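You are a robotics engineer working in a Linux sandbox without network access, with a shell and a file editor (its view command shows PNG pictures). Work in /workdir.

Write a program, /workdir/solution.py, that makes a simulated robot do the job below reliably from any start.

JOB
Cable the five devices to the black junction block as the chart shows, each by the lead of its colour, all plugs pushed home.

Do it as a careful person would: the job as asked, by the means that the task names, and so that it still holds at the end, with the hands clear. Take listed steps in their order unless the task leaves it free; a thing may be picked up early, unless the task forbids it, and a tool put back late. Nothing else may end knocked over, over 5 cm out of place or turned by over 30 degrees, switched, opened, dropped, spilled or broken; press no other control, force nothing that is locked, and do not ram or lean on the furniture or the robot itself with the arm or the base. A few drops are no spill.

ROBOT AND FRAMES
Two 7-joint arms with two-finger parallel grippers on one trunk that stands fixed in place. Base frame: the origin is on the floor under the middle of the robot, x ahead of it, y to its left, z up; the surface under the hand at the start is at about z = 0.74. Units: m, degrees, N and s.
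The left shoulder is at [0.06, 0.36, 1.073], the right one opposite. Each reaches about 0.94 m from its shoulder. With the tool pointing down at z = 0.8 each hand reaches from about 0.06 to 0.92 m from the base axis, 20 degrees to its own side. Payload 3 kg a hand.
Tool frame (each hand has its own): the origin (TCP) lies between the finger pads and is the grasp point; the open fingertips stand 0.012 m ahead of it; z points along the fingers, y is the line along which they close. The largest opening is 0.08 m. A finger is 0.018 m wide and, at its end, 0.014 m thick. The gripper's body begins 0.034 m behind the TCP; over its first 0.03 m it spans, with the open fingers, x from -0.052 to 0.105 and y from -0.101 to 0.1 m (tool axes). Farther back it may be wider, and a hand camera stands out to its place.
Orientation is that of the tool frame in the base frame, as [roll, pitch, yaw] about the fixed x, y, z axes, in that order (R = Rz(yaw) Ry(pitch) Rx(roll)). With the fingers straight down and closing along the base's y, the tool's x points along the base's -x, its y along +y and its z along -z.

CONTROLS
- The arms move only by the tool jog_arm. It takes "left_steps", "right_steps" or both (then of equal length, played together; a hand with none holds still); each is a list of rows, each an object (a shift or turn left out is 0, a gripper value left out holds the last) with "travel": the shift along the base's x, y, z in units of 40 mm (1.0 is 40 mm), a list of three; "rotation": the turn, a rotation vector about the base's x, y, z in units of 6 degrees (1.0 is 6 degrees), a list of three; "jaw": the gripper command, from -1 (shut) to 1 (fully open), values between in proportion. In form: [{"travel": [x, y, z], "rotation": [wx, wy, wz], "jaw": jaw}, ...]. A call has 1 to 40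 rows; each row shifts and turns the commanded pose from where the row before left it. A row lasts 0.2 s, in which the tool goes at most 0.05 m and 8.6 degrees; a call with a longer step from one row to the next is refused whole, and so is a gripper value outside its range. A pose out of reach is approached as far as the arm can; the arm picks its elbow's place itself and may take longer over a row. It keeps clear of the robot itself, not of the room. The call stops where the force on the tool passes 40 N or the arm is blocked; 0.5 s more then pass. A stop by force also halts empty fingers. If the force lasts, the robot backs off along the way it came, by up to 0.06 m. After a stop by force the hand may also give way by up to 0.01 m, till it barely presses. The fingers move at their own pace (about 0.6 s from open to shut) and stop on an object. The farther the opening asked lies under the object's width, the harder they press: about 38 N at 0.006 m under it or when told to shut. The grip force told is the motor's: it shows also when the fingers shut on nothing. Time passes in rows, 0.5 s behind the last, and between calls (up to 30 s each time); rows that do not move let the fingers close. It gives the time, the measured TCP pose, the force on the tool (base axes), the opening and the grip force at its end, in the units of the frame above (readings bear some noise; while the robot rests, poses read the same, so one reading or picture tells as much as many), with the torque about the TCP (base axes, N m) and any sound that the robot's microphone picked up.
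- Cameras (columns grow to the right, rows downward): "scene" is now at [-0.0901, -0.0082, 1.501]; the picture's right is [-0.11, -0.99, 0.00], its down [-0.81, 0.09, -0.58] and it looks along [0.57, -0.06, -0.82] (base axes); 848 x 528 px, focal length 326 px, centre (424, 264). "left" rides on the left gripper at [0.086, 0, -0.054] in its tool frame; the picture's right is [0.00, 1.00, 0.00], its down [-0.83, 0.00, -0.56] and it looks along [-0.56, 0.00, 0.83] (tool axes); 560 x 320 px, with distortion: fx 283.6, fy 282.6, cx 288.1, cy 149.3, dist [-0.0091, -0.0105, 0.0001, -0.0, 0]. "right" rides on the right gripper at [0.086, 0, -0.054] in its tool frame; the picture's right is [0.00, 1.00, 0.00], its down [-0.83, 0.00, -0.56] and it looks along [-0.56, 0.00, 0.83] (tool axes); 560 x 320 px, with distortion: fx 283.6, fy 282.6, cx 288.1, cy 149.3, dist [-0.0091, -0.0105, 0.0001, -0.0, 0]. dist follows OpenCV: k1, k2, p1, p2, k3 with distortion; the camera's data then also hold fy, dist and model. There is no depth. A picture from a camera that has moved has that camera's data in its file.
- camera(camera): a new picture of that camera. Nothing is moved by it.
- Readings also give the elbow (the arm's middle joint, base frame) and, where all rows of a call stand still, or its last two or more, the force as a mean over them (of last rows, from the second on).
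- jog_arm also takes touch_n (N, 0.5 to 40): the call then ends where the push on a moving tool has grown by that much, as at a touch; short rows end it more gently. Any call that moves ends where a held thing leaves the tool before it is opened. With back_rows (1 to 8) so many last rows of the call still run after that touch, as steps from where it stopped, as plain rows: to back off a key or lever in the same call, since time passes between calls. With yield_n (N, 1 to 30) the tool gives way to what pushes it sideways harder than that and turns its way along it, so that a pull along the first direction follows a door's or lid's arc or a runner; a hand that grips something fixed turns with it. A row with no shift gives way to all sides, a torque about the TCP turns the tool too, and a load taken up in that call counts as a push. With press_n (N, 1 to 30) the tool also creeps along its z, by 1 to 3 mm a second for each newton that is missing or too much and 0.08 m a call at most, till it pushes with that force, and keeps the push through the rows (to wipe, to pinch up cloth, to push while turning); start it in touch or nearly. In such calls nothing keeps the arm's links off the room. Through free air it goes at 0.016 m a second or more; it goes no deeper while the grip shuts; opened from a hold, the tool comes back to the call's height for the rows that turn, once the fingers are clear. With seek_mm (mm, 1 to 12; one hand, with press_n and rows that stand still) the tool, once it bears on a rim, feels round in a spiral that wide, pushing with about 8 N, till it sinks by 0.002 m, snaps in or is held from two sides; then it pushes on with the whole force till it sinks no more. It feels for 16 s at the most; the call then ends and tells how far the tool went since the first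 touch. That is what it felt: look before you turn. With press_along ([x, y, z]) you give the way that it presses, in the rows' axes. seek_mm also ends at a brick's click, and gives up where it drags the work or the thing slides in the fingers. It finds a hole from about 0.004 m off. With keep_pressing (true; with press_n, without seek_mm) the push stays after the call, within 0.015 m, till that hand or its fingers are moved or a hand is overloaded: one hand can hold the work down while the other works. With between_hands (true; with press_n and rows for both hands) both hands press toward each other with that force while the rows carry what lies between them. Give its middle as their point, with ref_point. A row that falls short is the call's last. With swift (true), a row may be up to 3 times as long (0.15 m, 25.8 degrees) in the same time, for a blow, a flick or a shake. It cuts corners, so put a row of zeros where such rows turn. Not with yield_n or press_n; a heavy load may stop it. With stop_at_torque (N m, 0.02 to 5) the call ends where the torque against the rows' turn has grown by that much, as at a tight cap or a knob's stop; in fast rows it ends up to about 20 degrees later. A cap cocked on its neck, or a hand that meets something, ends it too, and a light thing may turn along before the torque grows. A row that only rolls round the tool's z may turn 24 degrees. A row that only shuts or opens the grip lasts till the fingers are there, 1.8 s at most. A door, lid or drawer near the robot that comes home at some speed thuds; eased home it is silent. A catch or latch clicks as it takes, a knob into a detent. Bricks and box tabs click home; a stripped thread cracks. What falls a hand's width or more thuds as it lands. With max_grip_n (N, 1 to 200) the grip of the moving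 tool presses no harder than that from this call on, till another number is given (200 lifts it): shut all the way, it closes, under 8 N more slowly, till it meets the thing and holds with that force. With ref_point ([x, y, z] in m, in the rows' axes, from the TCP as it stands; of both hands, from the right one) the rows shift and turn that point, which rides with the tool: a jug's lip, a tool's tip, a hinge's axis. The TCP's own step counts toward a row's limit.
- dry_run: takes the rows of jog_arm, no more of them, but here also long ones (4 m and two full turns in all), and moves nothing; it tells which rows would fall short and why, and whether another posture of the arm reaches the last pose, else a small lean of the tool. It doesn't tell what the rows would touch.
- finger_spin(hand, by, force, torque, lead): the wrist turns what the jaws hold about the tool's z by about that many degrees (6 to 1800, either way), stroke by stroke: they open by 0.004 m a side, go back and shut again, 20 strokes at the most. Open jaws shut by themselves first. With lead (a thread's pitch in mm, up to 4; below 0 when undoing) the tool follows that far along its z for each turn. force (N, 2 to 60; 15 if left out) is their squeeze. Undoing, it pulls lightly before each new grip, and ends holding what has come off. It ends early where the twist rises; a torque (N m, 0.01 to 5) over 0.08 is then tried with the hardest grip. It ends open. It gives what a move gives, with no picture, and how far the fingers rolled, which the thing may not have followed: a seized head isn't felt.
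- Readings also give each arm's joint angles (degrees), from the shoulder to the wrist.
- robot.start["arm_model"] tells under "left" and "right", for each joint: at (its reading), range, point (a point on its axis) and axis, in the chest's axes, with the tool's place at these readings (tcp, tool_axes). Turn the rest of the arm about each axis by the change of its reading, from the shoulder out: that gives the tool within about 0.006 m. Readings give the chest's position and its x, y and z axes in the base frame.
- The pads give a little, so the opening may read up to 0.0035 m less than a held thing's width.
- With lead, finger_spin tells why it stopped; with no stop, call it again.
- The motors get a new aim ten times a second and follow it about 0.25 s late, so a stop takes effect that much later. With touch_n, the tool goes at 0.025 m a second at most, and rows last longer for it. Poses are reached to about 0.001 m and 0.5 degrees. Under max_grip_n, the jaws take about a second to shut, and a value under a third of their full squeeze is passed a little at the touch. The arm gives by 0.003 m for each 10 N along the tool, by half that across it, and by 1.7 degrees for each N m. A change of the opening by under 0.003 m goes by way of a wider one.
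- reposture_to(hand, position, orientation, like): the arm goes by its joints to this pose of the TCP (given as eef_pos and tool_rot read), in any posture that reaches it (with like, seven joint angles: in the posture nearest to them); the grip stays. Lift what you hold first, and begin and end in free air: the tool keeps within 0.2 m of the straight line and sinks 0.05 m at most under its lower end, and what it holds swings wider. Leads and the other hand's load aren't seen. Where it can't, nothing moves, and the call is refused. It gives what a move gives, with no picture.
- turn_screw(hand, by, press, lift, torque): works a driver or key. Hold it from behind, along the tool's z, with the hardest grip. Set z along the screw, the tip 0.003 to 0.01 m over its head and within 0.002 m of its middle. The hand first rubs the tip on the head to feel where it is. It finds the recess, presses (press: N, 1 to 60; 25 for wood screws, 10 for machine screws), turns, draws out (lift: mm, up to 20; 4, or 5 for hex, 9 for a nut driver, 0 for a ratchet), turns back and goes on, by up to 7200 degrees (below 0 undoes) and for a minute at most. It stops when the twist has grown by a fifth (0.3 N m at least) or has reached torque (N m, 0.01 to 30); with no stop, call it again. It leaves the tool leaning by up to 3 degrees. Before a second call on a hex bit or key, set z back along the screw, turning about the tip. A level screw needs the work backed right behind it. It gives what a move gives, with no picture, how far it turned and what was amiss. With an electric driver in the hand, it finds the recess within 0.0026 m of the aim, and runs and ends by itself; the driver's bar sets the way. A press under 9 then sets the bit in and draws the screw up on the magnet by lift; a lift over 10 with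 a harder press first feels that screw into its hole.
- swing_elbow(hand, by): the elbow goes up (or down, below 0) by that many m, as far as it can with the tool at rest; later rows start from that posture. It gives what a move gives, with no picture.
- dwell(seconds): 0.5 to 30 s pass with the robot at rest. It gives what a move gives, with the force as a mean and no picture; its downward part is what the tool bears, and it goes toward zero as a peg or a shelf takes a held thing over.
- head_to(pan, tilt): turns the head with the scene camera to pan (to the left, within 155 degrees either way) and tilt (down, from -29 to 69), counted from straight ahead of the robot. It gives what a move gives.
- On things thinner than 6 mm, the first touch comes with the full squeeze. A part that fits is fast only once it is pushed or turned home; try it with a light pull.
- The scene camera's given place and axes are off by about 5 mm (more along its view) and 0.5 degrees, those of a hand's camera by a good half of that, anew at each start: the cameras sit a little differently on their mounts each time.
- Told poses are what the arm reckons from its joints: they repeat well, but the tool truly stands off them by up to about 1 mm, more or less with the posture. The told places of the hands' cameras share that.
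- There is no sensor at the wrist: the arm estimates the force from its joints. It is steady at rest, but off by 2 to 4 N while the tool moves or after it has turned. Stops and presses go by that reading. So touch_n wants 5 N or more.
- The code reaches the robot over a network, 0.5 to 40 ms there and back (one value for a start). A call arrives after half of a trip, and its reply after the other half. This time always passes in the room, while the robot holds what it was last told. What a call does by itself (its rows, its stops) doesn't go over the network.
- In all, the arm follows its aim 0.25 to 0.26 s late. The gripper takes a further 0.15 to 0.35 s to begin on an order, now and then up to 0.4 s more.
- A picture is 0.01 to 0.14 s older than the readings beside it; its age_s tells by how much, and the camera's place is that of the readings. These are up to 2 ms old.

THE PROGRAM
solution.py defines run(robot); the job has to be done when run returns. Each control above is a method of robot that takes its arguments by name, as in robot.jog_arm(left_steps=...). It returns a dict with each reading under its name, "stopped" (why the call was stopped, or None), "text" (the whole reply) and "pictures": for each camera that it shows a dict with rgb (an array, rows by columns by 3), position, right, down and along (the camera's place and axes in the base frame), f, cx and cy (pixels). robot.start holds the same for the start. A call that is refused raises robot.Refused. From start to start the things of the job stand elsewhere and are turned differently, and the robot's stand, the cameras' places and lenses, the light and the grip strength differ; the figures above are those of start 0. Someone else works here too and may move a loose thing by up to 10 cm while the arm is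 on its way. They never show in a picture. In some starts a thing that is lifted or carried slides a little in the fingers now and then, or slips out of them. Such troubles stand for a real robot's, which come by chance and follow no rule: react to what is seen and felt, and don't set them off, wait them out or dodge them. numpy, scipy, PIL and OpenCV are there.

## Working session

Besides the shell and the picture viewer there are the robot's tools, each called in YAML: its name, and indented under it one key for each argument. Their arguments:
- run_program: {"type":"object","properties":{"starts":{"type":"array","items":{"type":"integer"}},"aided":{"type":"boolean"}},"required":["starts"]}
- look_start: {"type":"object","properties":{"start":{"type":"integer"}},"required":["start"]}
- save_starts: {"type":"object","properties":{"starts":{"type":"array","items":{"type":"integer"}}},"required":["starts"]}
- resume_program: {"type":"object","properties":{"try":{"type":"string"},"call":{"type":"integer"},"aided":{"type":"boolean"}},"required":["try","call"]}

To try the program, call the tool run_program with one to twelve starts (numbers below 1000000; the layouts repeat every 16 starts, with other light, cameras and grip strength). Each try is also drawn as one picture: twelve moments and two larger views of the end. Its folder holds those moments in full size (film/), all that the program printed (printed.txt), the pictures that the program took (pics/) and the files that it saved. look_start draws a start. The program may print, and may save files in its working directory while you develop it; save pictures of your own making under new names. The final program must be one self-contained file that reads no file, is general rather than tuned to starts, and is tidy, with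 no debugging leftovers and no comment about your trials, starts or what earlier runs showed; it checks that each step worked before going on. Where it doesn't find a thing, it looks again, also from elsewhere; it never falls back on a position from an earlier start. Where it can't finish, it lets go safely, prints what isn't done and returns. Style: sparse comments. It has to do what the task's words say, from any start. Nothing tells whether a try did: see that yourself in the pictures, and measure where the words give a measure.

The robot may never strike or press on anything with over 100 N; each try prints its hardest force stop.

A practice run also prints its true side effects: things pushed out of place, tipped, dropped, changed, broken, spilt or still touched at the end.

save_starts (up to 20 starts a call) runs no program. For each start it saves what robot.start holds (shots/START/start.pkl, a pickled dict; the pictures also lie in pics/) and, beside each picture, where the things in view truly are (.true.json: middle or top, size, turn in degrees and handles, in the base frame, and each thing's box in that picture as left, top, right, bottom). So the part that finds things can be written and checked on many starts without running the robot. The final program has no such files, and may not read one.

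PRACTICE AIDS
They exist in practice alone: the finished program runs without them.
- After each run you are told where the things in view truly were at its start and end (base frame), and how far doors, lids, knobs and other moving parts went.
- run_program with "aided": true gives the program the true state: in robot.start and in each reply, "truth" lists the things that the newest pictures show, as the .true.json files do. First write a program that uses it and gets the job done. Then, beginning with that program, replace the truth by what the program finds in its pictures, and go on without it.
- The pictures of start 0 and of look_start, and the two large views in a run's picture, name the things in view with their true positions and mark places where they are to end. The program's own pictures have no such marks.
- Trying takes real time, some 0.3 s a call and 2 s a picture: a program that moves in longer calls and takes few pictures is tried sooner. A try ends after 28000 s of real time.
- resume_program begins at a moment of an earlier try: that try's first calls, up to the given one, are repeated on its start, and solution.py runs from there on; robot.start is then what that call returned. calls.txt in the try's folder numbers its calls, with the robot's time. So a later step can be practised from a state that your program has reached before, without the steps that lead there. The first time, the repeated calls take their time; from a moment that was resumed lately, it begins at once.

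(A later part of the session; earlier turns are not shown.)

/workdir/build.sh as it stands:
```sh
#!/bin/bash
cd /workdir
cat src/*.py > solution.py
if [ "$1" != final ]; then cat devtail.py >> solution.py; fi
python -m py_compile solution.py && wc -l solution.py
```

```bash
cd /workdir && sed -n 900,1345p solution.py
```

```text
        """A plan to slide a lead along the bench by one plug."""
        depth, tight = self.lane(own, self.row.depth(plug.pos) + 0.02, side, plug.pos + 0.03 * plug.way)
        return tight, [self.lay(hand, plug, depth, side, SLIDE)]

    def sorting_plans(self):
        """Costs and picks that bring a lead toward a lane of its own on its device's side.

        Leads that are plugged in from where they lie would hook together and end up taut.
        """
        pairs = {p.colour: (p, self.twin(p)) for p in self.loose if self.twin(p) and self.row.side(p.pos) > self.row.side(self.twin(p).pos)}
        above = {colour: set(self.overview.covers(left, right.pos)) for colour, (left, right) in pairs.items()}
        for _ in pairs:
            above = {colour: upper.union(*(above.get(c, ()) for c in upper)) for colour, upper in above.items()}
        for colour, pair in pairs.items():
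            way = np.sign(self.ends[colour][0].side)
            depths, sides = np.array([self.row.depth(p.pos) for p in pair]), sorted(way * np.array(LANE), reverse=True)
            in_place = all(abs(self.row.side(p.pos) - side) < 0.06 for p, side in zip(pair, sides)) and 0.11 < min(depths) and max(depths) < 0.28
            if self.setbacks[colour, "lane"] >= 4 or (in_place and not any(colour in upper for upper in above.values())):
                continue
            base = 0.5 * self.setbacks[colour, "lane"] - depths.sum()
            loaded, at_edge = base + 4 * len(above[colour] - {colour}), max(depths) > 0.24
            depth, tight = self.lane(pair, depths.mean() + 0.07, way * LANE[1])
            yield loaded + tight + at_edge, [self.lay(hand, p, depth, side, CARRY) for hand, p, side in zip(HANDS, pair, sides)]
            for hand, plug in zip(HANDS, pair):
                leading = SIDE[hand] == way
                side = SIDE[hand] * min(SIDE[hand] * self.row.side(plug.pos) + (1 if leading else 0.12), LANE[1])
                tight, picks = self.pull(hand, plug, pair, side)
                if np.linalg.norm(picks[0].spot.pos - plug.pos) > 0.03:
                    yield loaded + tight + (1 - at_edge if leading else 3.5), picks
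                yield loaded + 6 + 5 * self.row.depth(plug.pos), [Pick(None, plug, self.socket_for(plug), None)]
            # Two leads that are twisted together are pulled apart lengthwise.
            for other in above[colour] - {colour}:
                if colour in above.get(other, ()):
                    left, right = (self.pull(hand, plug, pair + pairs[other], SIDE[hand] * LANE[1])
                                   for hand, plug in zip(HANDS, (pair[0], pairs[other][1])))
                    yield loaded - 3 - 0.5 * way + left[0] + right[0], left[1] + right[1]

    def with_grasp(self, plan, grasps):
        """The plan with the best grasp within reach. A pinched plug may drop out when it is carried, so not near the edge."""
        exposed = plan.lift == CARRY and self.row.depth(plan.plug.pos) > 0.2
        picks = (Pick(plan.hand, plan.plug, plan.socket, grasp, plan.spot, plan.lift) for grasp in grasps if not (grasp.pinch and exposed))
        return next(filter(self.in_reach, picks), None)

    def choose_lead(self):
        """The next picks in sorting the leads, the harder grasp first, or None when that is done."""
        grasps = {p: self.options(p, self.socket_for(p), self.bench_of(p), self.loose, False) for p in self.loose}
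        hardship = {p: max(own[0].cost - 2.2, 0) if own else np.inf for p, own in grasps.items()}
        for _, plans in sorted(self.sorting_plans(), key=lambda c: c[0] + sum(hardship[plan.plug] for plan in c[1] if plan.hand)):
            picks = [self.with_grasp(plan, grasps[plan.plug]) if plan.hand else plan for plan in plans]
            if all(picks):
                for colour in {pick.plug.colour for pick in picks}:
                    self.setbacks[colour, "lane"] += 0.5
                return sorted(picks, key=lambda pick: -pick.grasp.cost if pick.grasp else 0)
        return None

    def order_cost(self, plug, socket):
        """Each lead gets one end plugged in, the nearest first. Then the loops are closed from the block outward, so that none hooks another."""
        depth, mate, twin = self.row.depth(plug.pos), self.mate(socket), self.twin(plug)
        if depth < 0.055:
            return 4 * depth - 0.6
        low, high = sorted((socket.side, mate.side if mate.home else socket.side))
        if mate.home:
            device = self.ends[plug.colour][0]
            cost = 4.2 + 3 * sum(0 < other.side / device.side < 1 for other, _ in self.ends.values() if not other.home)
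        else:
            block, device = (plug, twin or plug) if socket.on_block else (twin or plug, plug)
            # Folding a long way back pushes the free end ahead, which near the edge could send it over.
            risky = twin is not None and self.row.depth(device.pos) > 0.2 and np.linalg.norm(device.pos - self.ends[plug.colour][1].pos) < 0.415
            cost = 10 * self.row.depth(block.pos) + (0.5 if socket.on_block != risky else 3.5)
        for other in self.loose:
            if other.colour != plug.colour and low - 0.06 < self.row.side(other.pos) < high + 0.06:
                cost += np.interp(self.row.depth(other.pos), (0.12, 0.2, 0.26) if mate.home else (0.08, 0.13, 0.17), (3, 2, 0))
        return cost

    def options(self, plug, socket, bench, others, final=True):
        """The best grasp of each sort, cheapest first."""
        around = Surroundings(bench, plug, [p for p in others if p is not plug])
        best = {}
        for grasp in sorted((*side_grasps(plug, around), *end_grasps(plug, around), *corner_grasps(plug, around)), key=lambda g: g.cost):
            grasp.cost += 0.8 * self.setbacks[socket, grasp.kind]
            if (final or not grasp.final) and grasp.cost < 7 and self.clear(*grasp.pose(), grasp.opening):
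                best.setdefault((grasp.kind, round(grasp.lean / 22), round(wrap(grasp.yaw - plug.yaw) / 100)), grasp)
        return sorted(best.values(), key=lambda g: g.cost)

    def hover(self, plug, grasp):
        poses = [(plug.pos + 0.112 * UP - back * heading(grasp.yaw), tool_rot(grasp.yaw, lean), OPEN)
                 for back, lean in ((0.0, min(grasp.lean, 4)), (0.03, 8), (0.05, 14), (0.07, 20))]
        return next((pose for pose in poses if self.clear(*pose)), poses[-1])

    def seat(self, hand, socket, reach, rise, lean):
        """The hand's pose when a plug is home whose tip lies `reach` ahead of the TCP and `rise` under it."""
        return socket.place[hand] - (reach - NOSE_IN) * self.row.ahead + rise * UP, tool_rot(self.row.yaw, lean)

    def carry_path(self, pick):
        grasp, offset = pick.grasp, pick.grasp.pos - pick.plug.pos
        pos, rot = self.seat(pick.hand, pick.socket, TIP - offset @ pick.plug.way, offset[2], grasp.lean)
        path = [grasp.pose(0.045)]
        twin, way = self.twin(pick.plug), pick.plug.way @ self.row.left
        drag = (pick.socket.side - self.row.side(grasp.pos)) * np.sign(way) + 0.08
        if twin and self.row.depth(twin.pos) > 0.2 and abs(way) > 0.7 and 0 < drag < 0.3:
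            # A lead that is dragged while it is bent skids outward, so near the edge the dragging is done before the turn.
            inward = min(self.row.depth(grasp.pos) - 0.15, 0.09)
            path = [grasp.pose(0.03), (path[0][0] + drag * np.sign(way) * self.row.left + inward * self.row.ahead, grasp.rot)]
        if abs(grasp.yaw) > 120:
            path.append((path[-1][0], tool_rot(np.sign(grasp.yaw) * 90, grasp.lean)))
        return path + [(pos - back * self.row.ahead + up * UP, rot) for back, up in ((0.075, 0.032), (0.035, 0.008), (0.019, 0), (0, 0))]

    def free_spot(self, plug, socket):
        """A place nearby where the plug would lie clear of the other leads, and that few of them bar."""
        bench = self.bench_of(plug)
        around = Surroundings(bench, plug, [p for p in self.loose if np.linalg.norm(p.pos - plug.pos) > 0.012])
        taken = (around.height > 0) & (cv2.dilate(bench.shares[plug.colour], disc(5)) < 0.3)
        room = cv2.distanceTransform((~taken & bench.seen).astype(np.uint8), cv2.DIST_L2, 3) / 1000
        spots = bench.points[::6, ::6]
        shift, depth, side = spots - plug.pos, self.row.depth(spots), self.row.side(spots)
        barred = cv2.blur(taken.astype(np.float32), (7, 7))
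        crossed = np.mean([bench.read(barred, plug.pos + part * shift) for part in np.linspace(0.1, 1, 20)], 0)
        base = (4 + 40 * crossed) * np.linalg.norm(shift, axis=2) + 4 * np.maximum(-shift @ plug.way, 0)
        base += 10 * np.maximum(depth - 0.2, 0) + 20 * np.maximum(0.37 - spots[..., 0], 0)
        base += 50 * np.maximum(np.abs(side) - 0.52, 0)
        if self.mate(socket).home:
            base += 100 * np.maximum(np.hypot(depth - 0.03, side - self.mate(socket).side) - 0.45, 0)
        best = np.inf, None
        for turn in (0, -20, 20, -40, 40):
            way = heading(plug.yaw + turn)
            lack = np.max([need - bench.read(room, spots + along * way) for along, need in ((-0.03, 0.012), (-0.003, 0.034), (0.025, 0.016))], 0)
            cost = base + 40 * np.maximum(lack, 0) + 100 * np.maximum(lack - 0.015, 0) + abs(turn) / 100 + 3 * max(-way @ self.row.ahead, 0)
            cost += 100 * np.maximum(np.interp(way @ self.row.ahead, (0.5, 0.95), (0.13, 0.085)) - depth, 0)
            if cost.min() < best[0]:
                best = cost.min(), Plug(plug.colour, spots[np.unravel_index(cost.argmin(), cost.shape)], plug.yaw + turn)
        return best[1]

    def shift_path(self, pick):
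        plug, grasp, spot = pick.plug, pick.grasp, pick.spot or self.free_spot(pick.plug, pick.socket)
        turn = Rotation.from_euler("z", spot.yaw - plug.yaw, degrees=True).as_matrix()
        pos, rot = spot.pos + turn @ (grasp.pos - plug.pos), turn @ grasp.rot
        if not self.clear(pos, rot, grasp.opening):
            rot = grasp.rot
        away = 0.5 * self.row.ahead * (self.row.depth(plug.pos) < 0.06)
        start, end = grasp.pos + pick.lift * (UP - away), pos + pick.lift * UP
        between = [(roomy(pick.hand, start + part * (end - start)), Rotation.from_matrix([grasp.rot, rot]).mean([1 - part, part]).as_matrix())
                   for part in (0.25, 0.5, 0.75)]
        return [(start, grasp.rot), *between, (end, rot), (pos + 0.01 * UP, rot), (pos, rot)]

    def alone(self, paths):
        """The paths, with a hand that has none sent out of the way."""
        return {hand: paths.get(hand, [self.parked(hand)]) for hand in HANDS}

    def in_reach(self, pick, hovering=False):
        """Whether the arm can follow the whole way of this pick, including the way back out."""
        path = self.carry_path(pick) if pick.grasp.final else self.shift_path(pick)
        route = [self.hover(pick.plug, pick.grasp), *map(pick.grasp.pose, (0.06, 0.02, 0)), *path, (path[-1][0] + 0.035 * UP, path[-1][1])]
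        return self.arms.can_follow(self.alone({pick.hand: route[hovering:]}))

    def order(self):
        """Each loose plug's place in the order. A loose lead that lies across it goes first, or it would be carried along."""
        costs = {plug: self.order_cost(plug, self.socket_for(plug)) for plug in self.loose}
        order = dict(costs)
        for plug in self.loose:
            mate = self.mate(self.socket_for(plug))
            far_end = self.row.at(0.07, mate.side, TABLE) if mate.home else (self.twin(plug) or plug).pos
            near = [p for p in self.loose if p.colour != plug.colour and self.twin(p) and np.linalg.norm(p.pos - plug.pos) < 0.2]
            covers = self.overview.covers(plug, far_end) if near and costs[plug] > 0 else {}
            for upper in near:
                if covers.get(upper.colour, 1) < 0.2:
                    order[upper] = min(order[upper], max(costs[plug] - 0.5, 0))
                    order[plug] += 1
        return order

    def choose_plug(self):
        """The next pick for one hand. One without a grasp stands for a tug at the plug's cable."""
        choices = []
        at_edge = {p.colour for p in self.loose if self.row.depth(p.pos) > 0.22 and not any(s.home for s in self.ends[p.colour])}
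        for plug, order in self.order().items():
            socket = self.socket_for(plug)
            # Moves that push a bight outward wait until no lead is left that it could sweep off the bench.
            wait = 10 * bool(at_edge - {plug.colour})
            for grasp, hand in itertools.product(self.options(plug, socket, self.bench_of(plug), self.loose), HANDS):
                across = max(-SIDE[hand] * ((plug.pos + socket.pos)[1] / 2 if grasp.final else plug.pos[1]), 0)
                sweeps = self.mate(socket).home if grasp.final else plug.way @ self.row.ahead > 0.6
                if across < 0.45:
                    cost = order + wait * sweeps + 0.3 * grasp.cost + 0.4 * max(grasp.cost - 2.2, 0) + 2 * across
                    cost += 0.5 * cramped(hand, grasp)
                    choices.append((cost, Pick(hand, plug, socket, grasp)))
            cost = max(order, 0) + wait + 2.4 + self.setbacks[socket, "tug"] - 0.25 * min(self.failures(socket), 4)
            choices.append((cost, Pick(None, plug, socket, None)))
        return next(([pick] for _, pick in sorted(choices, key=lambda c: c[0]) if not pick.grasp or self.in_reach(pick)), None)

    def choose(self, patient):
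        """First saves a lead that hangs over the edge, then sorts the leads, then plugs them in."""
        for socket in self.unseen():
            if self.setbacks[socket, "tug"] < 3 and any(self.row.depth(spot.pos) > 0.285 for spot in self.cable(socket.colour)):
                return [Pick(None, None, socket, None)]
        if not any(s.home for s in self.sockets):
            picks = self.choose_lead()
            if picks or (patient and self.unseen()):
                return picks
        return self.choose_plug()

    def close_look(self, pick):
        """Finds the plug again from just above it, and settles the grasp."""
        plug, planned = pick.plug, pick.grasp
        if not self.arms.is_at(pick.hand, self.hover(plug, planned), 0.02):
            return None
        depth, side = self.row.depth(plug.pos), self.row.side(plug.pos)
        bench = Bench(self.look(pick.hand), self.row, (depth - 0.08, depth + 0.08), (side - 0.08, side + 0.08))
        seen = [p for p in distinct(bench.plugs() + [bench.fit(plug.colour, plug.pos)]) if self.is_loose(p)]
        same = [p for p in seen if p.colour == plug.colour and np.linalg.norm(p.pos - plug.pos) < 0.025 and p.way @ plug.way > 0.9]
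        grasps = self.options(same[0], pick.socket, bench, [p for p in seen if p.score > 0.6], not pick.spot) if same else []
        picks = [Pick(pick.hand, same[0], pick.socket, grasp, pick.spot, pick.lift) for grasp in grasps
                 if abs(wrap(grasp.yaw - planned.yaw)) < 45 and grasp.cost < planned.cost + 2.5]
        return next((pick for pick in picks if self.in_reach(pick, hovering=True)), None)

    def take(self, hand, grasp):
        """Comes down, shuts the fingers and checks the width. Lets go again if it is wrong."""
        move = self.arms.move
        for _ in range(2):
            narrowing = [(*grasp.pose(0.06), grasp.opening)] if self.arms.width(hand) > grasp.opening + 0.004 else []
            if move({hand: narrowing + [grasp.pose(0.02)]}):
                break
        else:
            return False
        self.lower(hand, grasp.pose())
        if not self.arms.is_at(hand, grasp.pose(), 0.0065):
            return False
        for _ in range(2):
            grasp.pos = self.arms.pose(hand)[0]
            for _ in range(3):
                if move({hand: [0.0]}, max_grip_n=12 if grasp.pinch else 200):
                    break
            grasp.width = self.arms.width(hand)
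            if grasp.holds(grasp.width):
                return True
            move({hand: [grasp.opening]})
            if grasp.kind != "ends":
                break
            self.lower(hand, grasp.pose(0.0015 if grasp.width > 0.04 else -0.0025))
        return False

    def lower(self, hand, pose):
        for touch in (6, 9):
            self.arms.move({hand: [pose]}, step=0.008, touch_n=touch)
            if self.arms.is_at(hand, pose, 0.003):
                break

    def put_down(self, grasps, paths):
        """Takes each hand along its path and lets go. True if all was still held when it came down."""
        holding = lambda hand: self.arms.width(hand) > 0.7 * Grasp.WIDTHS[grasps[hand].kind][0]
        if all(map(holding, paths)):
            self.arms.move({hand: path[:-1] for hand, path in paths.items()}, step=0.03)
        if "left the tool" in str(self.arms.now["stopped"]):
            self.arms.move({hand: [0.0] * 3 for hand in paths})
        held = [hand for hand in paths if holding(hand)]
        for hand in held:
            pos, rot = self.arms.aim[hand]
            pos = pos + max(self.row.depth(pos) - 0.265, 0) * self.row.ahead
            self.lower(hand, (np.append(pos[:2], paths[hand][-1][0][2]), rot))
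        self.arms.move({hand: [grasp.opening] for hand, grasp in grasps.items()})
        return len(held) == len(paths)

    def push_home(self, hand, seat):
        """Pushes the held plug in, feeling for the hole if need be. True once its catch has snapped."""
        pos, rot = seat
        ahead, sounds = self.row.ahead, self.arms.sounds
        snaps = sounds["snap"]
        home = lambda: sounds["snap"] > snaps and (pos - self.arms.pose(hand)[0]) @ ahead < 0.007
        self.arms.move({hand: [(pos + 0.011 * ahead, rot)]}, step=0.003, touch_n=20)
        for spiral in (6, 10):
            if home() or self.arms.width(hand) < 0.009:
                break
            pops = sounds["pop"]
            self.arms.move({hand: [(pos - 0.015 * ahead, rot)]}, step=0.01)
            snaps, sounds["pop"] = sounds["snap"], pops
            self.arms.note(self.arms.call("jog_arm", **{hand + "_steps": [{}] * 5}, press_n=18, seek_mm=spiral, press_along=list(ahead)))
        return home()

    def finish(self, pick, seat):
        """Pushes the plug home and lets go; if that fails, lays it down for another grasp."""
        hand, socket = pick.hand, pick.socket
        socket.home = seat is not None and self.push_home(hand, seat)
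        socket.doubtful = False
        if socket.home:
            self.arms.move({hand: [0.03]})
            # A hand that can't rise straight may jostle the plug.
            socket.doubtful = not self.arms.move({hand: [self.raised(hand, 0.16)]}) and self.setbacks[socket, "retest"] < 2
        elif self.arms.width(hand) > 0.009:
            pos, rot = self.arms.aim[hand]
            depth = self.row.depth(pos)
            out = [(pos - max(back - depth, 0) * self.row.ahead + up * UP, rot) for back, up in ((0.05, 0), (0.11, max(TABLE + 0.08 - pos[2], 0)))]
            self.put_down({hand: pick.grasp}, {hand: out + self.shift_path(pick)[-3:]})
        return socket.home

    def grip(self, planned):
        """Gets hold of all the plugs or of none. Returns the picks as they were taken."""
        self.arms.move(self.alone({pick.hand: [self.hover(pick.plug, pick.grasp)] for pick in planned}))
        picks = []
        for plan in planned:
            pick = self.close_look(plan)
            if not pick or not self.take(pick.hand, pick.grasp):
                grasp = (pick or plan).grasp
                self.setbacks[plan.socket, grasp.kind] += 1
                self.setbacks[plan.socket, "side"] += grasp.final and grasp.width is not None
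                for taken in picks:
                    self.arms.move({taken.hand: [taken.grasp.opening]})
                return []
            picks.append(pick)
        return picks

    def attempt(self, planned):
        if not planned[0].grasp:
            return self.tug(planned[0].socket)
        picks = self.grip(planned)
        if picks and picks[0].grasp.final:
            pick, path = picks[0], self.carry_path(picks[0])
            carried = self.arms.move({pick.hand: path[:-1]}) and pick.grasp.holds(self.arms.width(pick.hand))
            self.setbacks[pick.socket, "final"] += 0.4 * (not self.finish(pick, path[-1] if carried else None))
        elif picks:
            done = self.put_down({pick.hand: pick.grasp for pick in picks}, {pick.hand: self.shift_path(pick) for pick in picks})
            for pick in picks:
                for socket in self.ends[pick.plug.colour] if done else ():
                    self.forgive(socket)
                self.setbacks[pick.socket, pick.grasp.kind] += 0.3 if done else 0.7

    def forgive(self, socket):
        """Grasps that failed deserve another try once the plug lies elsewhere."""
        for kind in Grasp.WIDTHS:
            self.setbacks[socket, kind] *= 0.6

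    def hoist_path(self, grasp, socket):
        """Swings a cable up over its seated plug and down on the far side, which draws a hanging end onto the bench."""
        mate = self.mate(socket)
        way, pivot = np.sign(socket.side - mate.side), mate.pos - 0.04 * self.row.ahead
        reach = np.linalg.norm(grasp.pos - pivot)
        arc = [pivot + reach * (along * way * self.row.left - out * self.row.ahead + up * UP) for out, along, up in
               ((0.4, 0.25, 0.75), (0.2, 0.1, 0.84), (0.18, -0.35, 0.77), (0.2, -0.7, 0.47), (0.25, -0.82, 0))]
        return [(pos, grasp.rot) for pos in (grasp.pos + 0.1 * UP + 0.03 * self.row.ahead, *arc, np.append(arc[-1][:2], grasp.pos[2] + 0.01))]

    def tug(self, socket):
        """Draws a lead out by its cable when its plug can't be seen or taken."""
        mate = self.mate(socket)
        self.setbacks[socket, "tug"] += 0.7
        plug = next((p for p in self.loose if p.colour == socket.colour and self.socket_for(p) is socket), None)
        spots = [s for s in self.cable(socket.colour) if not (mate.home and np.linalg.norm(s.pos - mate.pos) < 0.16)]
        if not spots:
            return
        outward = lambda spot: np.linalg.norm(spot.pos - mate.pos) if mate.home else np.sign(socket.side - mate.side) * self.row.side(spot.pos)
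        end = (plug or max(spots, key=lambda spot: outward(spot) + 200 * max(self.row.depth(spot.pos) - 0.28, 0))).pos
        hanging = mate.home and not plug and self.row.depth(end) > 0.285 and np.linalg.norm(end - mate.pos) < 0.4
        choices = []
        for spot in sorted(spots, key=lambda s: np.linalg.norm(s.pos - end))[:14]:
            around = Surroundings(self.bench_of(spot), spot, self.loose)
            inward = spot.way * np.sign(spot.way @ (spot.pos - end) + 1e-6)
            shift = 0.04 * inward - np.clip(0.17 - self.row.depth(end), -0.11, 0.08) * self.row.ahead
            shift += max(self.row.depth(spot.pos + shift) - 0.24, 0) * self.row.ahead
            if mate.home and np.linalg.norm(spot.pos - end) > 0.12:
                # Drawn taut, the cable would pull its other plug out.
                before, after = ((pos - mate.pos) * [1, 1, 0] for pos in (spot.pos, spot.pos + shift))
                shift -= max(np.linalg.norm(after) - np.linalg.norm(before) - 0.01, 0) * unit(after)
            tried = self.setbacks[socket, tuple(np.round(spot.pos / 0.03))]
            for grasp, hand in itertools.product(cable_grasps(spot, around), HANDS):
                across = max(-SIDE[hand] * spot.pos[1], 0)
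                if self.clear(*grasp.pose(), grasp.opening) and across < 0.4:
                    choices.append((grasp.cost + 8 * np.linalg.norm(spot.pos - end) + 3 * across + tried, hand, spot, grasp, shift))
        for _, hand, spot, grasp, shift in sorted(choices, key=lambda c: c[0])[:60]:
            path = [grasp.pose(0.015)] + [(grasp.pos + shift + up * UP, grasp.rot) for up in (0.015, 0.008, 0.002)]
            path = self.hoist_path(grasp, socket) if hanging else path
            if all(self.clear(*pose, grasp.opening) for pose in path) and self.arms.can_follow(self.alone({hand: [grasp.pose(0.1), grasp.pose()] + path})):
                self.setbacks[socket, tuple(np.round(spot.pos / 0.03))] += 1
                self.arms.move(self.alone({hand: [grasp.pose(0.1)]}))
                if self.take(hand, grasp):
                    grasp.opening = 0.06 if hanging else grasp.opening
                    if self.put_down({hand: grasp}, {hand: path}):
                        self.forgive(socket)
                return

    def retest(self, socket):
        """Takes a plug that may have come loose and pushes it in anew; marks its socket as open if it is gone."""
        hand = self.near_hand(socket.pos)
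        pos, rot = self.seat(hand, socket, TIP + 0.004, 0.006, 20)
        grasp = Grasp("final", pos, self.row.yaw, 20, 0.03, 0)
        self.setbacks[socket, "retest"] += 1
        self.arms.move(self.alone({hand: [(pos + 0.09 * UP - 0.04 * self.row.ahead, rot)]}))
        if self.take(hand, grasp):
            lying = Plug(socket.colour, self.row.at(0.13, socket.side, TABLE + RADIUS), self.row.yaw)
            grasp.pos = lying.pos + 0.008 * UP - 0.004 * self.row.ahead
            self.finish(Pick(hand, lying, socket, grasp), (pos, rot))
        else:
            gone = grasp.width is not None and grasp.width < 0.009
            socket.home, socket.doubtful = not gone, not gone and self.setbacks[socket, "retest"] < 3

    def check_row(self):
        """Casts doubt on every socket that looks empty from close by."""
        views = [correct(view, self.mount[hand]) for hand, own in self.scan_row().items() for view in own]
        for socket in self.sockets:
            socket.doubtful |= socket.home and socket.looks_empty(views)

    def work(self):
        sounds = self.arms.sounds
        stuck = 0
        for _ in range(90):
            surplus = self.survey(stuck)
            if sounds.pop("pop", 0):
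                for socket in self.sockets:
                    socket.doubtful = socket.home
            waiting = [s for s in self.sockets if not s.home]
            if not waiting and not any(s.doubtful for s in self.sockets):
                self.check_row()
                if not any(s.doubtful for s in self.sockets):
                    break
            doubtful = [s for s in self.sockets if s.doubtful and (s.colour in surplus or not waiting)]
            for socket in doubtful:
                self.retest(socket)
                self.withdraw()
            picks = not doubtful and self.choose(stuck < 4)
            stuck = 0 if picks or doubtful else stuck + 1
            if picks:
                self.attempt(picks)
            elif stuck > 8:
                break
            elif stuck > 1:
                sought = self.unseen() or waiting
                self.tug(sought[stuck % len(sought)])
        self.withdraw()

    def let_go(self):
        for hand in HANDS:
            pos, rot = self.arms.aim[hand]
            if 0.001 < self.arms.width(hand) < 0.05:
                self.lower(hand, (np.append(pos[:2], TABLE + 0.025), rot))
                self.arms.move({hand: [self.arms.width(hand) + 0.016, (pos + 0.1 * UP, rot)]})


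def run(robot):
    job = Job(robot)
    try:
        if job.learn_layout():
            job.work()
    except robot.Refused as refusal:
        print("A move was refused:", refusal)
        job.let_go()
    if not job.ends:
        print("Not done: the sockets or the chart could not be made out, so no lead is plugged in.")
    for colour, pair in (job.ends or {}).items():
        for socket in pair:
            if not socket.home or socket.doubtful:
                print(f"Not done: the {colour} lead's {'block' if socket.on_block else 'device'} end.")
```

```bash
cd /workdir && for d in runs/070_start*; do echo "== $d $(wc -l < $d/calls.txt) $(awk '{print $4}' $d/calls.txt | sort | uniq -c | tr '\n' ' ')"; done; grep -il "stop\|slip\|left the" runs/070_start*/calls.txt; cat mkres2.py; cat src/devtail.py 2>/dev/null | head -80 || cat devtail.py | head -80
```

```text
== runs/070_start100 270      65 camera      38 dry_run       1 head_to     156 jog_arm      10 reposture_to 
== runs/070_start105 331      78 camera      48 dry_run       1 head_to     195 jog_arm       9 reposture_to 
== runs/070_start107 281      65 camera      38 dry_run       1 head_to     161 jog_arm      16 reposture_to 
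== runs/070_start122 328      71 camera      50 dry_run       1 head_to     191 jog_arm      15 reposture_to 
== runs/070_start138 301      68 camera      48 dry_run       1 head_to     168 jog_arm      16 reposture_to 
== runs/070_start80 305      71 camera      43 dry_run       1 head_to     176 jog_arm      14 reposture_to 
== runs/070_start82 270      65 camera      38 dry_run       1 head_to     156 jog_arm      10 reposture_to 
== runs/070_start87 292      71 camera      42 dry_run       1 head_to     168 jog_arm      10 reposture_to 
== runs/070_start92 288      68 camera      40 dry_run       1 head_to     170 jog_arm       9 reposture_to 
== runs/070_start94 295      68 camera      40 dry_run       1 head_to     169 jog_arm      17 reposture_to 
== runs/070_start95 321      72 camera      51 dry_run       1 head_to     182 jog_arm      15 reposture_to 
== runs/070_start98 274      65 camera      38 dry_run       1 head_to     158 jog_arm      12 reposture_to 
# resume for final-build runs: layout from the run's pictures (old build), home flags seen anew
import sys,base64,subprocess,pickle,os
run=sys.argv[1]; extra=sys.argv[2] if len(sys.argv)>2 else ''
f=f'/workdir/runs/{run}/state000.pkl'
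if not os.path.exists(f):
    subprocess.run(f'cp runs/{run}/solution.py solution.py',shell=True)
    sys.path.insert(0,'/workdir/tmp')
    from replay import *
    j=job(run)
    pickle.dump((vars(j.row), j.mount, [vars(s) for s in j.sockets]), open(f,'wb'))
subprocess.run('./build.sh',shell=True)
b=base64.b64encode(open(f,'rb').read()).decode()
open('solution.py','a').write(f'''

def _ll(self):
    import base64
    def obj(cls, d):
        o = cls.__new__(cls); o.__dict__.update(d); return o
    r, self.mount, s = _pk.loads(base64.b64decode("{b}"))
    self.row = self.rough_row = obj(Row, r); self.sockets = [obj(Socket, k) for k in s]
    self.ends = {{c: sorted((s for s in self.sockets if s.colour == c), key=lambda s: s.on_block) for c in COLOURS}}
    self.withdraw()
    views = [correct(view, self.mount[hand]) for hand, own in self.scan_row().items() for view in own]
    for s in self.sockets: s.home = not s.looks_empty(views)
    _log('home', [(s.colour, s.on_block) for s in self.sockets if s.home])
    return True
Job.learn_layout = _ll
{extra}
''')
```

```bash
cd /workdir && cat tmp/surv.py; python tmp/surv.py 070_start105 0 80; cp tmp/a.png tmp/s105.png; python tmp/surv.py 070_start95 0 80; cp tmp/a.png tmp/s95.png; python -c "
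from PIL import Image
print(Image.open('tmp/s105.png').size)"
```

```text
import cv2, numpy as np, glob, os, sys
run,a,b=sys.argv[1],int(sys.argv[2]),int(sys.argv[3])
d=f'/workdir/runs/{run}/pics/'
names=sorted(os.path.basename(p) for p in glob.glob(d+'*_right.png'))
sur=[n for n in names if os.path.exists(d+'%03d_left.png'%(int(n[:3])-1)) and a<=int(n[:3])<=b]
ims=[]
for n in sur:
    l=cv2.rotate(cv2.imread(d+'%03d_left.png'%(int(n[:3])-1)),cv2.ROTATE_180)[70:320,70:500]
    r=cv2.rotate(cv2.imread(d+n),cv2.ROTATE_180)[70:320,40:470]
    im=np.hstack([l,r]); cv2.putText(im,n[:3],(4,20),0,0.6,(0,255,255),2); ims.append(im)
while len(ims)%2: ims.append(np.zeros_like(ims[0]))
cv2.imwrite('/workdir/tmp/a.png',np.vstack([np.hstack(ims[i:i+2]) for i in range(0,len(ims),2)]))
(1720, 750)
```

```bash
cd /workdir && ls runs/070_start105/pics | head -100 | tr '\n' ' '; echo; awk '{printf "%s:%s ", $1, $4}' runs/070_start105/calls.txt
```

```text
000_left.json 000_left.png 000_right.json 000_right.png 000_scene.json 000_scene.png 003_scene.json 003_scene.png 005_right.json 005_right.png 008_left.json 008_left.png 009_right.json 009_right.png 011_left.json 011_left.png 012_right.json 012_right.png 014_left.json 014_left.png 015_right.json 015_right.png 018_left.json 018_left.png 019_right.json 019_right.png 023_right.json 023_right.png 035_left.json 035_left.png 036_right.json 036_right.png 041_left.json 041_left.png 047_right.json 047_right.png 063_left.json 063_left.png 065_right.json 065_right.png 070_right.json 070_right.png 076_left.json 076_left.png 091_left.json 091_left.png 092_right.json 092_right.png 097_left.json 097_left.png 103_right.json 103_right.png 115_left.json 115_left.png 116_right.json 116_right.png 121_right.json 121_right.png 126_left.json 126_left.png 138_left.json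 138_left.png 139_right.json 139_right.png 144_right.json 144_right.png 149_left.json 149_left.png 160_left.json 160_left.png 161_right.json 161_right.png 165_left.json 165_left.png 176_left.json 176_left.png 177_right.json 177_right.png 181_left.json 181_left.png 195_left.json 195_left.png 196_right.json 196_right.png 200_left.json 200_left.png 210_left.json 210_left.png 211_right.json 211_right.png 214_left.json 214_left.png 225_left.json 225_left.png 226_right.json 226_right.png 229_left.json 229_left.png 240_left.json 240_left.png 
1:jog_arm 2:head_to 3:camera 4:jog_arm 5:camera 6:jog_arm 7:camera 8:camera 9:jog_arm 10:camera 11:camera 12:jog_arm 13:camera 14:camera 15:jog_arm 16:camera 17:camera 18:dry_run 19:jog_arm 20:camera 21:dry_run 22:jog_arm 23:jog_arm 24:jog_arm 25:jog_arm 26:jog_arm 27:jog_arm 28:jog_arm 29:camera 30:camera 31:dry_run 32:dry_run 33:jog_arm 34:camera 35:dry_run 36:jog_arm 37:jog_arm 38:jog_arm 39:camera 40:dry_run 41:jog_arm 42:jog_arm 43:jog_arm 44:jog_arm 45:jog_arm 46:jog_arm 47:jog_arm 48:jog_arm 49:reposture_to 50:reposture_to 51:camera 52:camera 53:dry_run 54:dry_run 55:jog_arm 56:camera 57:dry_run 58:jog_arm 59:jog_arm 60:jog_arm 61:camera 62:dry_run 63:jog_arm 64:jog_arm 65:jog_arm 66:jog_arm 67:jog_arm 68:jog_arm 69:jog_arm 70:jog_arm 71:jog_arm 72:jog_arm 73:camera 74:camera 75:dry_run 76:dry_run 77:jog_arm 78:camera 79:dry_run 80:jog_arm 81:jog_arm 82:jog_arm 83:camera 84:dry_run 85:jog_arm 86:jog_arm 87:jog_arm 88:jog_arm 89:jog_arm 90:jog_arm 91:jog_arm 92:jog_arm 93:camera 94:camera 95:dry_run 96:dry_run 97:jog_arm 98:camera 99:dry_run 100:jog_arm 101:jog_arm 102:jog_arm 103:camera 104:dry_run 105:jog_arm 106:jog_arm 107:jog_arm 108:jog_arm 109:jog_arm 110:jog_arm 111:jog_arm 112:jog_arm 113:camera 114:camera 115:dry_run 116:dry_run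 117:jog_arm 118:camera 119:dry_run 120:jog_arm 121:jog_arm 122:jog_arm 123:camera 124:dry_run 125:jog_arm 126:jog_arm 127:jog_arm 128:jog_arm 129:jog_arm 130:jog_arm 131:jog_arm 132:jog_arm 133:camera 134:camera 135:dry_run 136:jog_arm 137:camera 138:dry_run 139:jog_arm 140:jog_arm 141:jog_arm 142:jog_arm 143:jog_arm 144:jog_arm 145:jog_arm 146:reposture_to 147:camera 148:camera 149:dry_run 150:jog_arm 151:camera 152:dry_run 153:jog_arm 154:jog_arm 155:jog_arm 156:jog_arm 157:jog_arm 158:jog_arm 159:jog_arm 160:jog_arm 161:jog_arm 162:reposture_to 163:reposture_to 164:camera 165:camera 166:dry_run 167:jog_arm 168:camera 169:dry_run 170:jog_arm 171:jog_arm 172:jog_arm 173:jog_arm 174:jog_arm 175:jog_arm 176:jog_arm 177:camera 178:camera 179:dry_run 180:jog_arm 181:camera 182:dry_run 183:jog_arm 184:jog_arm 185:jog_arm 186:jog_arm 187:jog_arm 188:jog_arm 189:jog_arm 190:jog_arm 191:camera 192:camera 193:dry_run 194:jog_arm 195:camera 196:dry_run 197:jog_arm 198:jog_arm 199:jog_arm 200:jog_arm 201:jog_arm 202:jog_arm 203:jog_arm 204:jog_arm 205:camera 206:camera 207:dry_run 208:jog_arm 209:camera 210:dry_run 211:jog_arm 212:jog_arm 213:jog_arm 214:jog_arm 215:jog_arm 216:jog_arm 217:jog_arm 218:camera 219:camera 220:dry_run 221:jog_arm 222:camera 223:dry_run 224:jog_arm 225:jog_arm 226:jog_arm 227:jog_arm 228:jog_arm 229:jog_arm 230:jog_arm 231:jog_arm 232:reposture_to 233:camera 234:camera 235:dry_run 236:jog_arm 237:camera 238:dry_run 239:jog_arm 240:jog_arm 241:jog_arm 242:jog_arm 243:jog_arm 244:jog_arm 245:jog_arm 246:jog_arm 247:reposture_to 248:camera 249:camera 250:dry_run 251:jog_arm 252:camera 253:dry_run 254:jog_arm 255:jog_arm 256:jog_arm 257:jog_arm 258:jog_arm 259:jog_arm 260:jog_arm 261:jog_arm 262:reposture_to 263:camera 264:camera 265:dry_run 266:jog_arm 267:camera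 268:dry_run 269:jog_arm 270:jog_arm 271:jog_arm 272:jog_arm 273:jog_arm 274:jog_arm 275:jog_arm 276:jog_arm 277:camera 278:camera 279:dry_run 280:jog_arm 281:camera 282:dry_run 283:jog_arm 284:jog_arm 285:jog_arm 286:jog_arm 287:jog_arm 288:jog_arm 289:jog_arm 290:jog_arm 291:reposture_to 292:camera 293:camera 294:dry_run 295:jog_arm 296:camera 297:dry_run 298:jog_arm 299:jog_arm 300:jog_arm 301:jog_arm 302:jog_arm 303:jog_arm 304:jog_arm 305:jog_arm 306:camera 307:camera 308:dry_run 309:jog_arm 310:camera 311:dry_run 312:jog_arm 313:jog_arm 314:jog_arm 315:jog_arm 316:jog_arm 317:jog_arm 318:jog_arm 319:jog_arm 320:camera 321:camera 322:jog_arm 323:camera 324:camera 325:jog_arm 326:camera 327:camera 328:jog_arm 329:camera 330:camera 331:jog_arm 
```

View /workdir/tmp/s105.png

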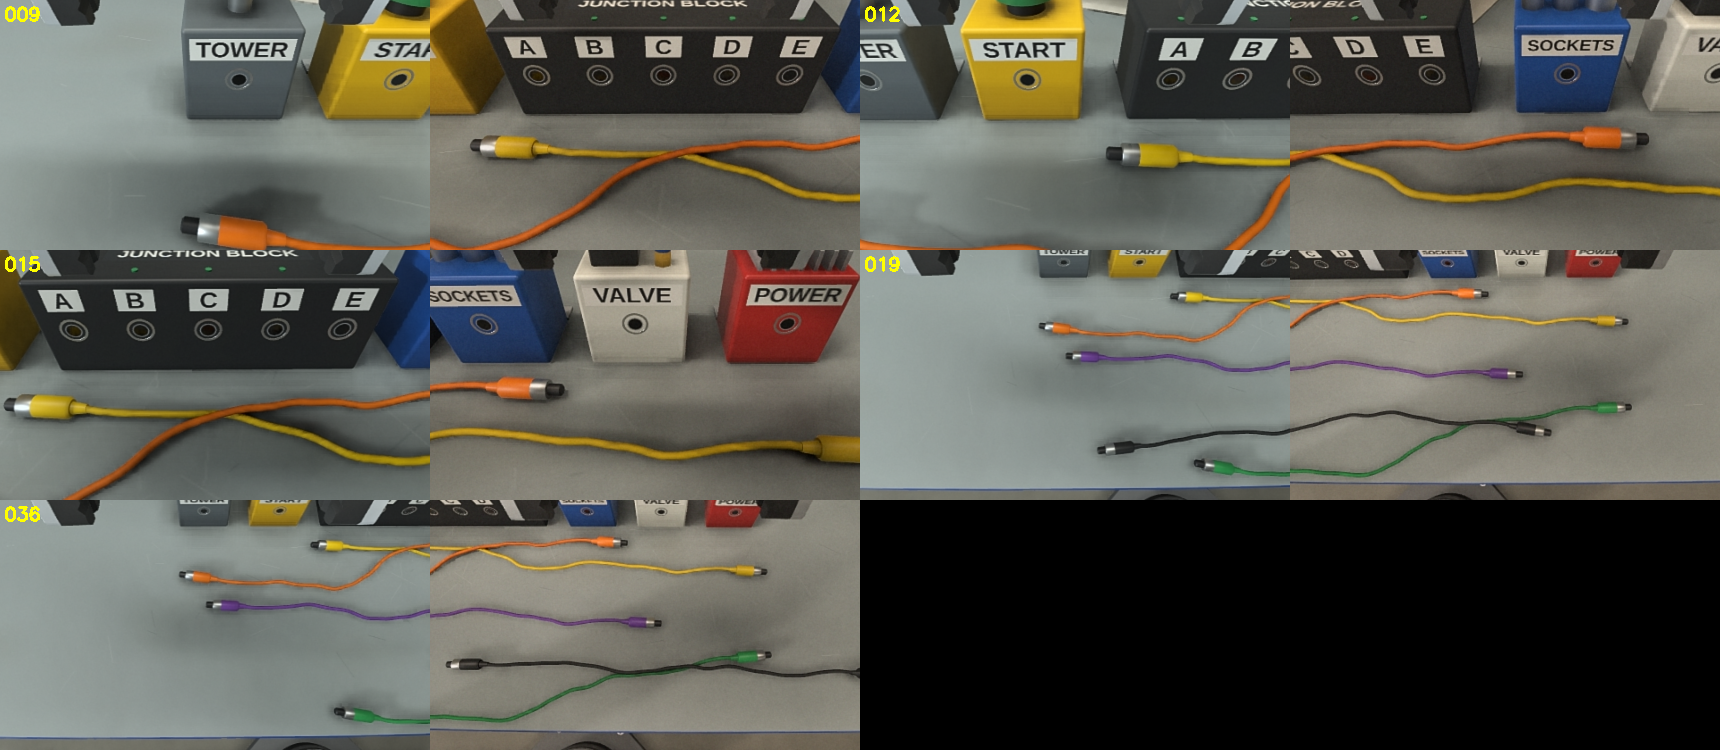

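```bash
cd /workdir && cat > tmp/surv2.py <<'E'
import cv2, numpy as np, glob, os, sys
run=sys.argv[1]
d=f'/workdir/runs/{run}/pics/'
names=sorted(os.path.basename(p) for p in glob.glob(d+'*.png'))
ims=[]
for a,b in zip(names,names[1:]):
    if a.endswith('left.png') and b.endswith('right.png') and int(b[:3])-int(a[:3])<=2 and int(a[:3])>16:
        l=cv2.rotate(cv2.imread(d+a),cv2.ROTATE_180)[70:320,30:500]
        r=cv2.rotate(cv2.imread(d+b),cv2.ROTATE_180)[70:320,40:520]
        im=cv2.resize(np.hstack([l,r]),None,fx=0.62,fy=0.62,interpolation=cv2.INTER_AREA); cv2.putText(im,b[:3],(4,20),0,0.6,(0,255,255),2); ims.append(im)
while len(ims)%3: ims.append(np.zeros_like(ims[0]))
cv2.imwrite(f'/workdir/tmp/s_{run}.png',np.vstack([np.hstack(ims[i:i+3]) for i in range(0,len(ims),3)]))
E
for r in 105 95 122 80; do python tmp/surv2.py 070_start$r; done; ls tmp/s_070*
```

```text
tmp/s_070_start105.png
tmp/s_070_start122.png
tmp/s_070_start80.png
tmp/s_070_start95.png
```

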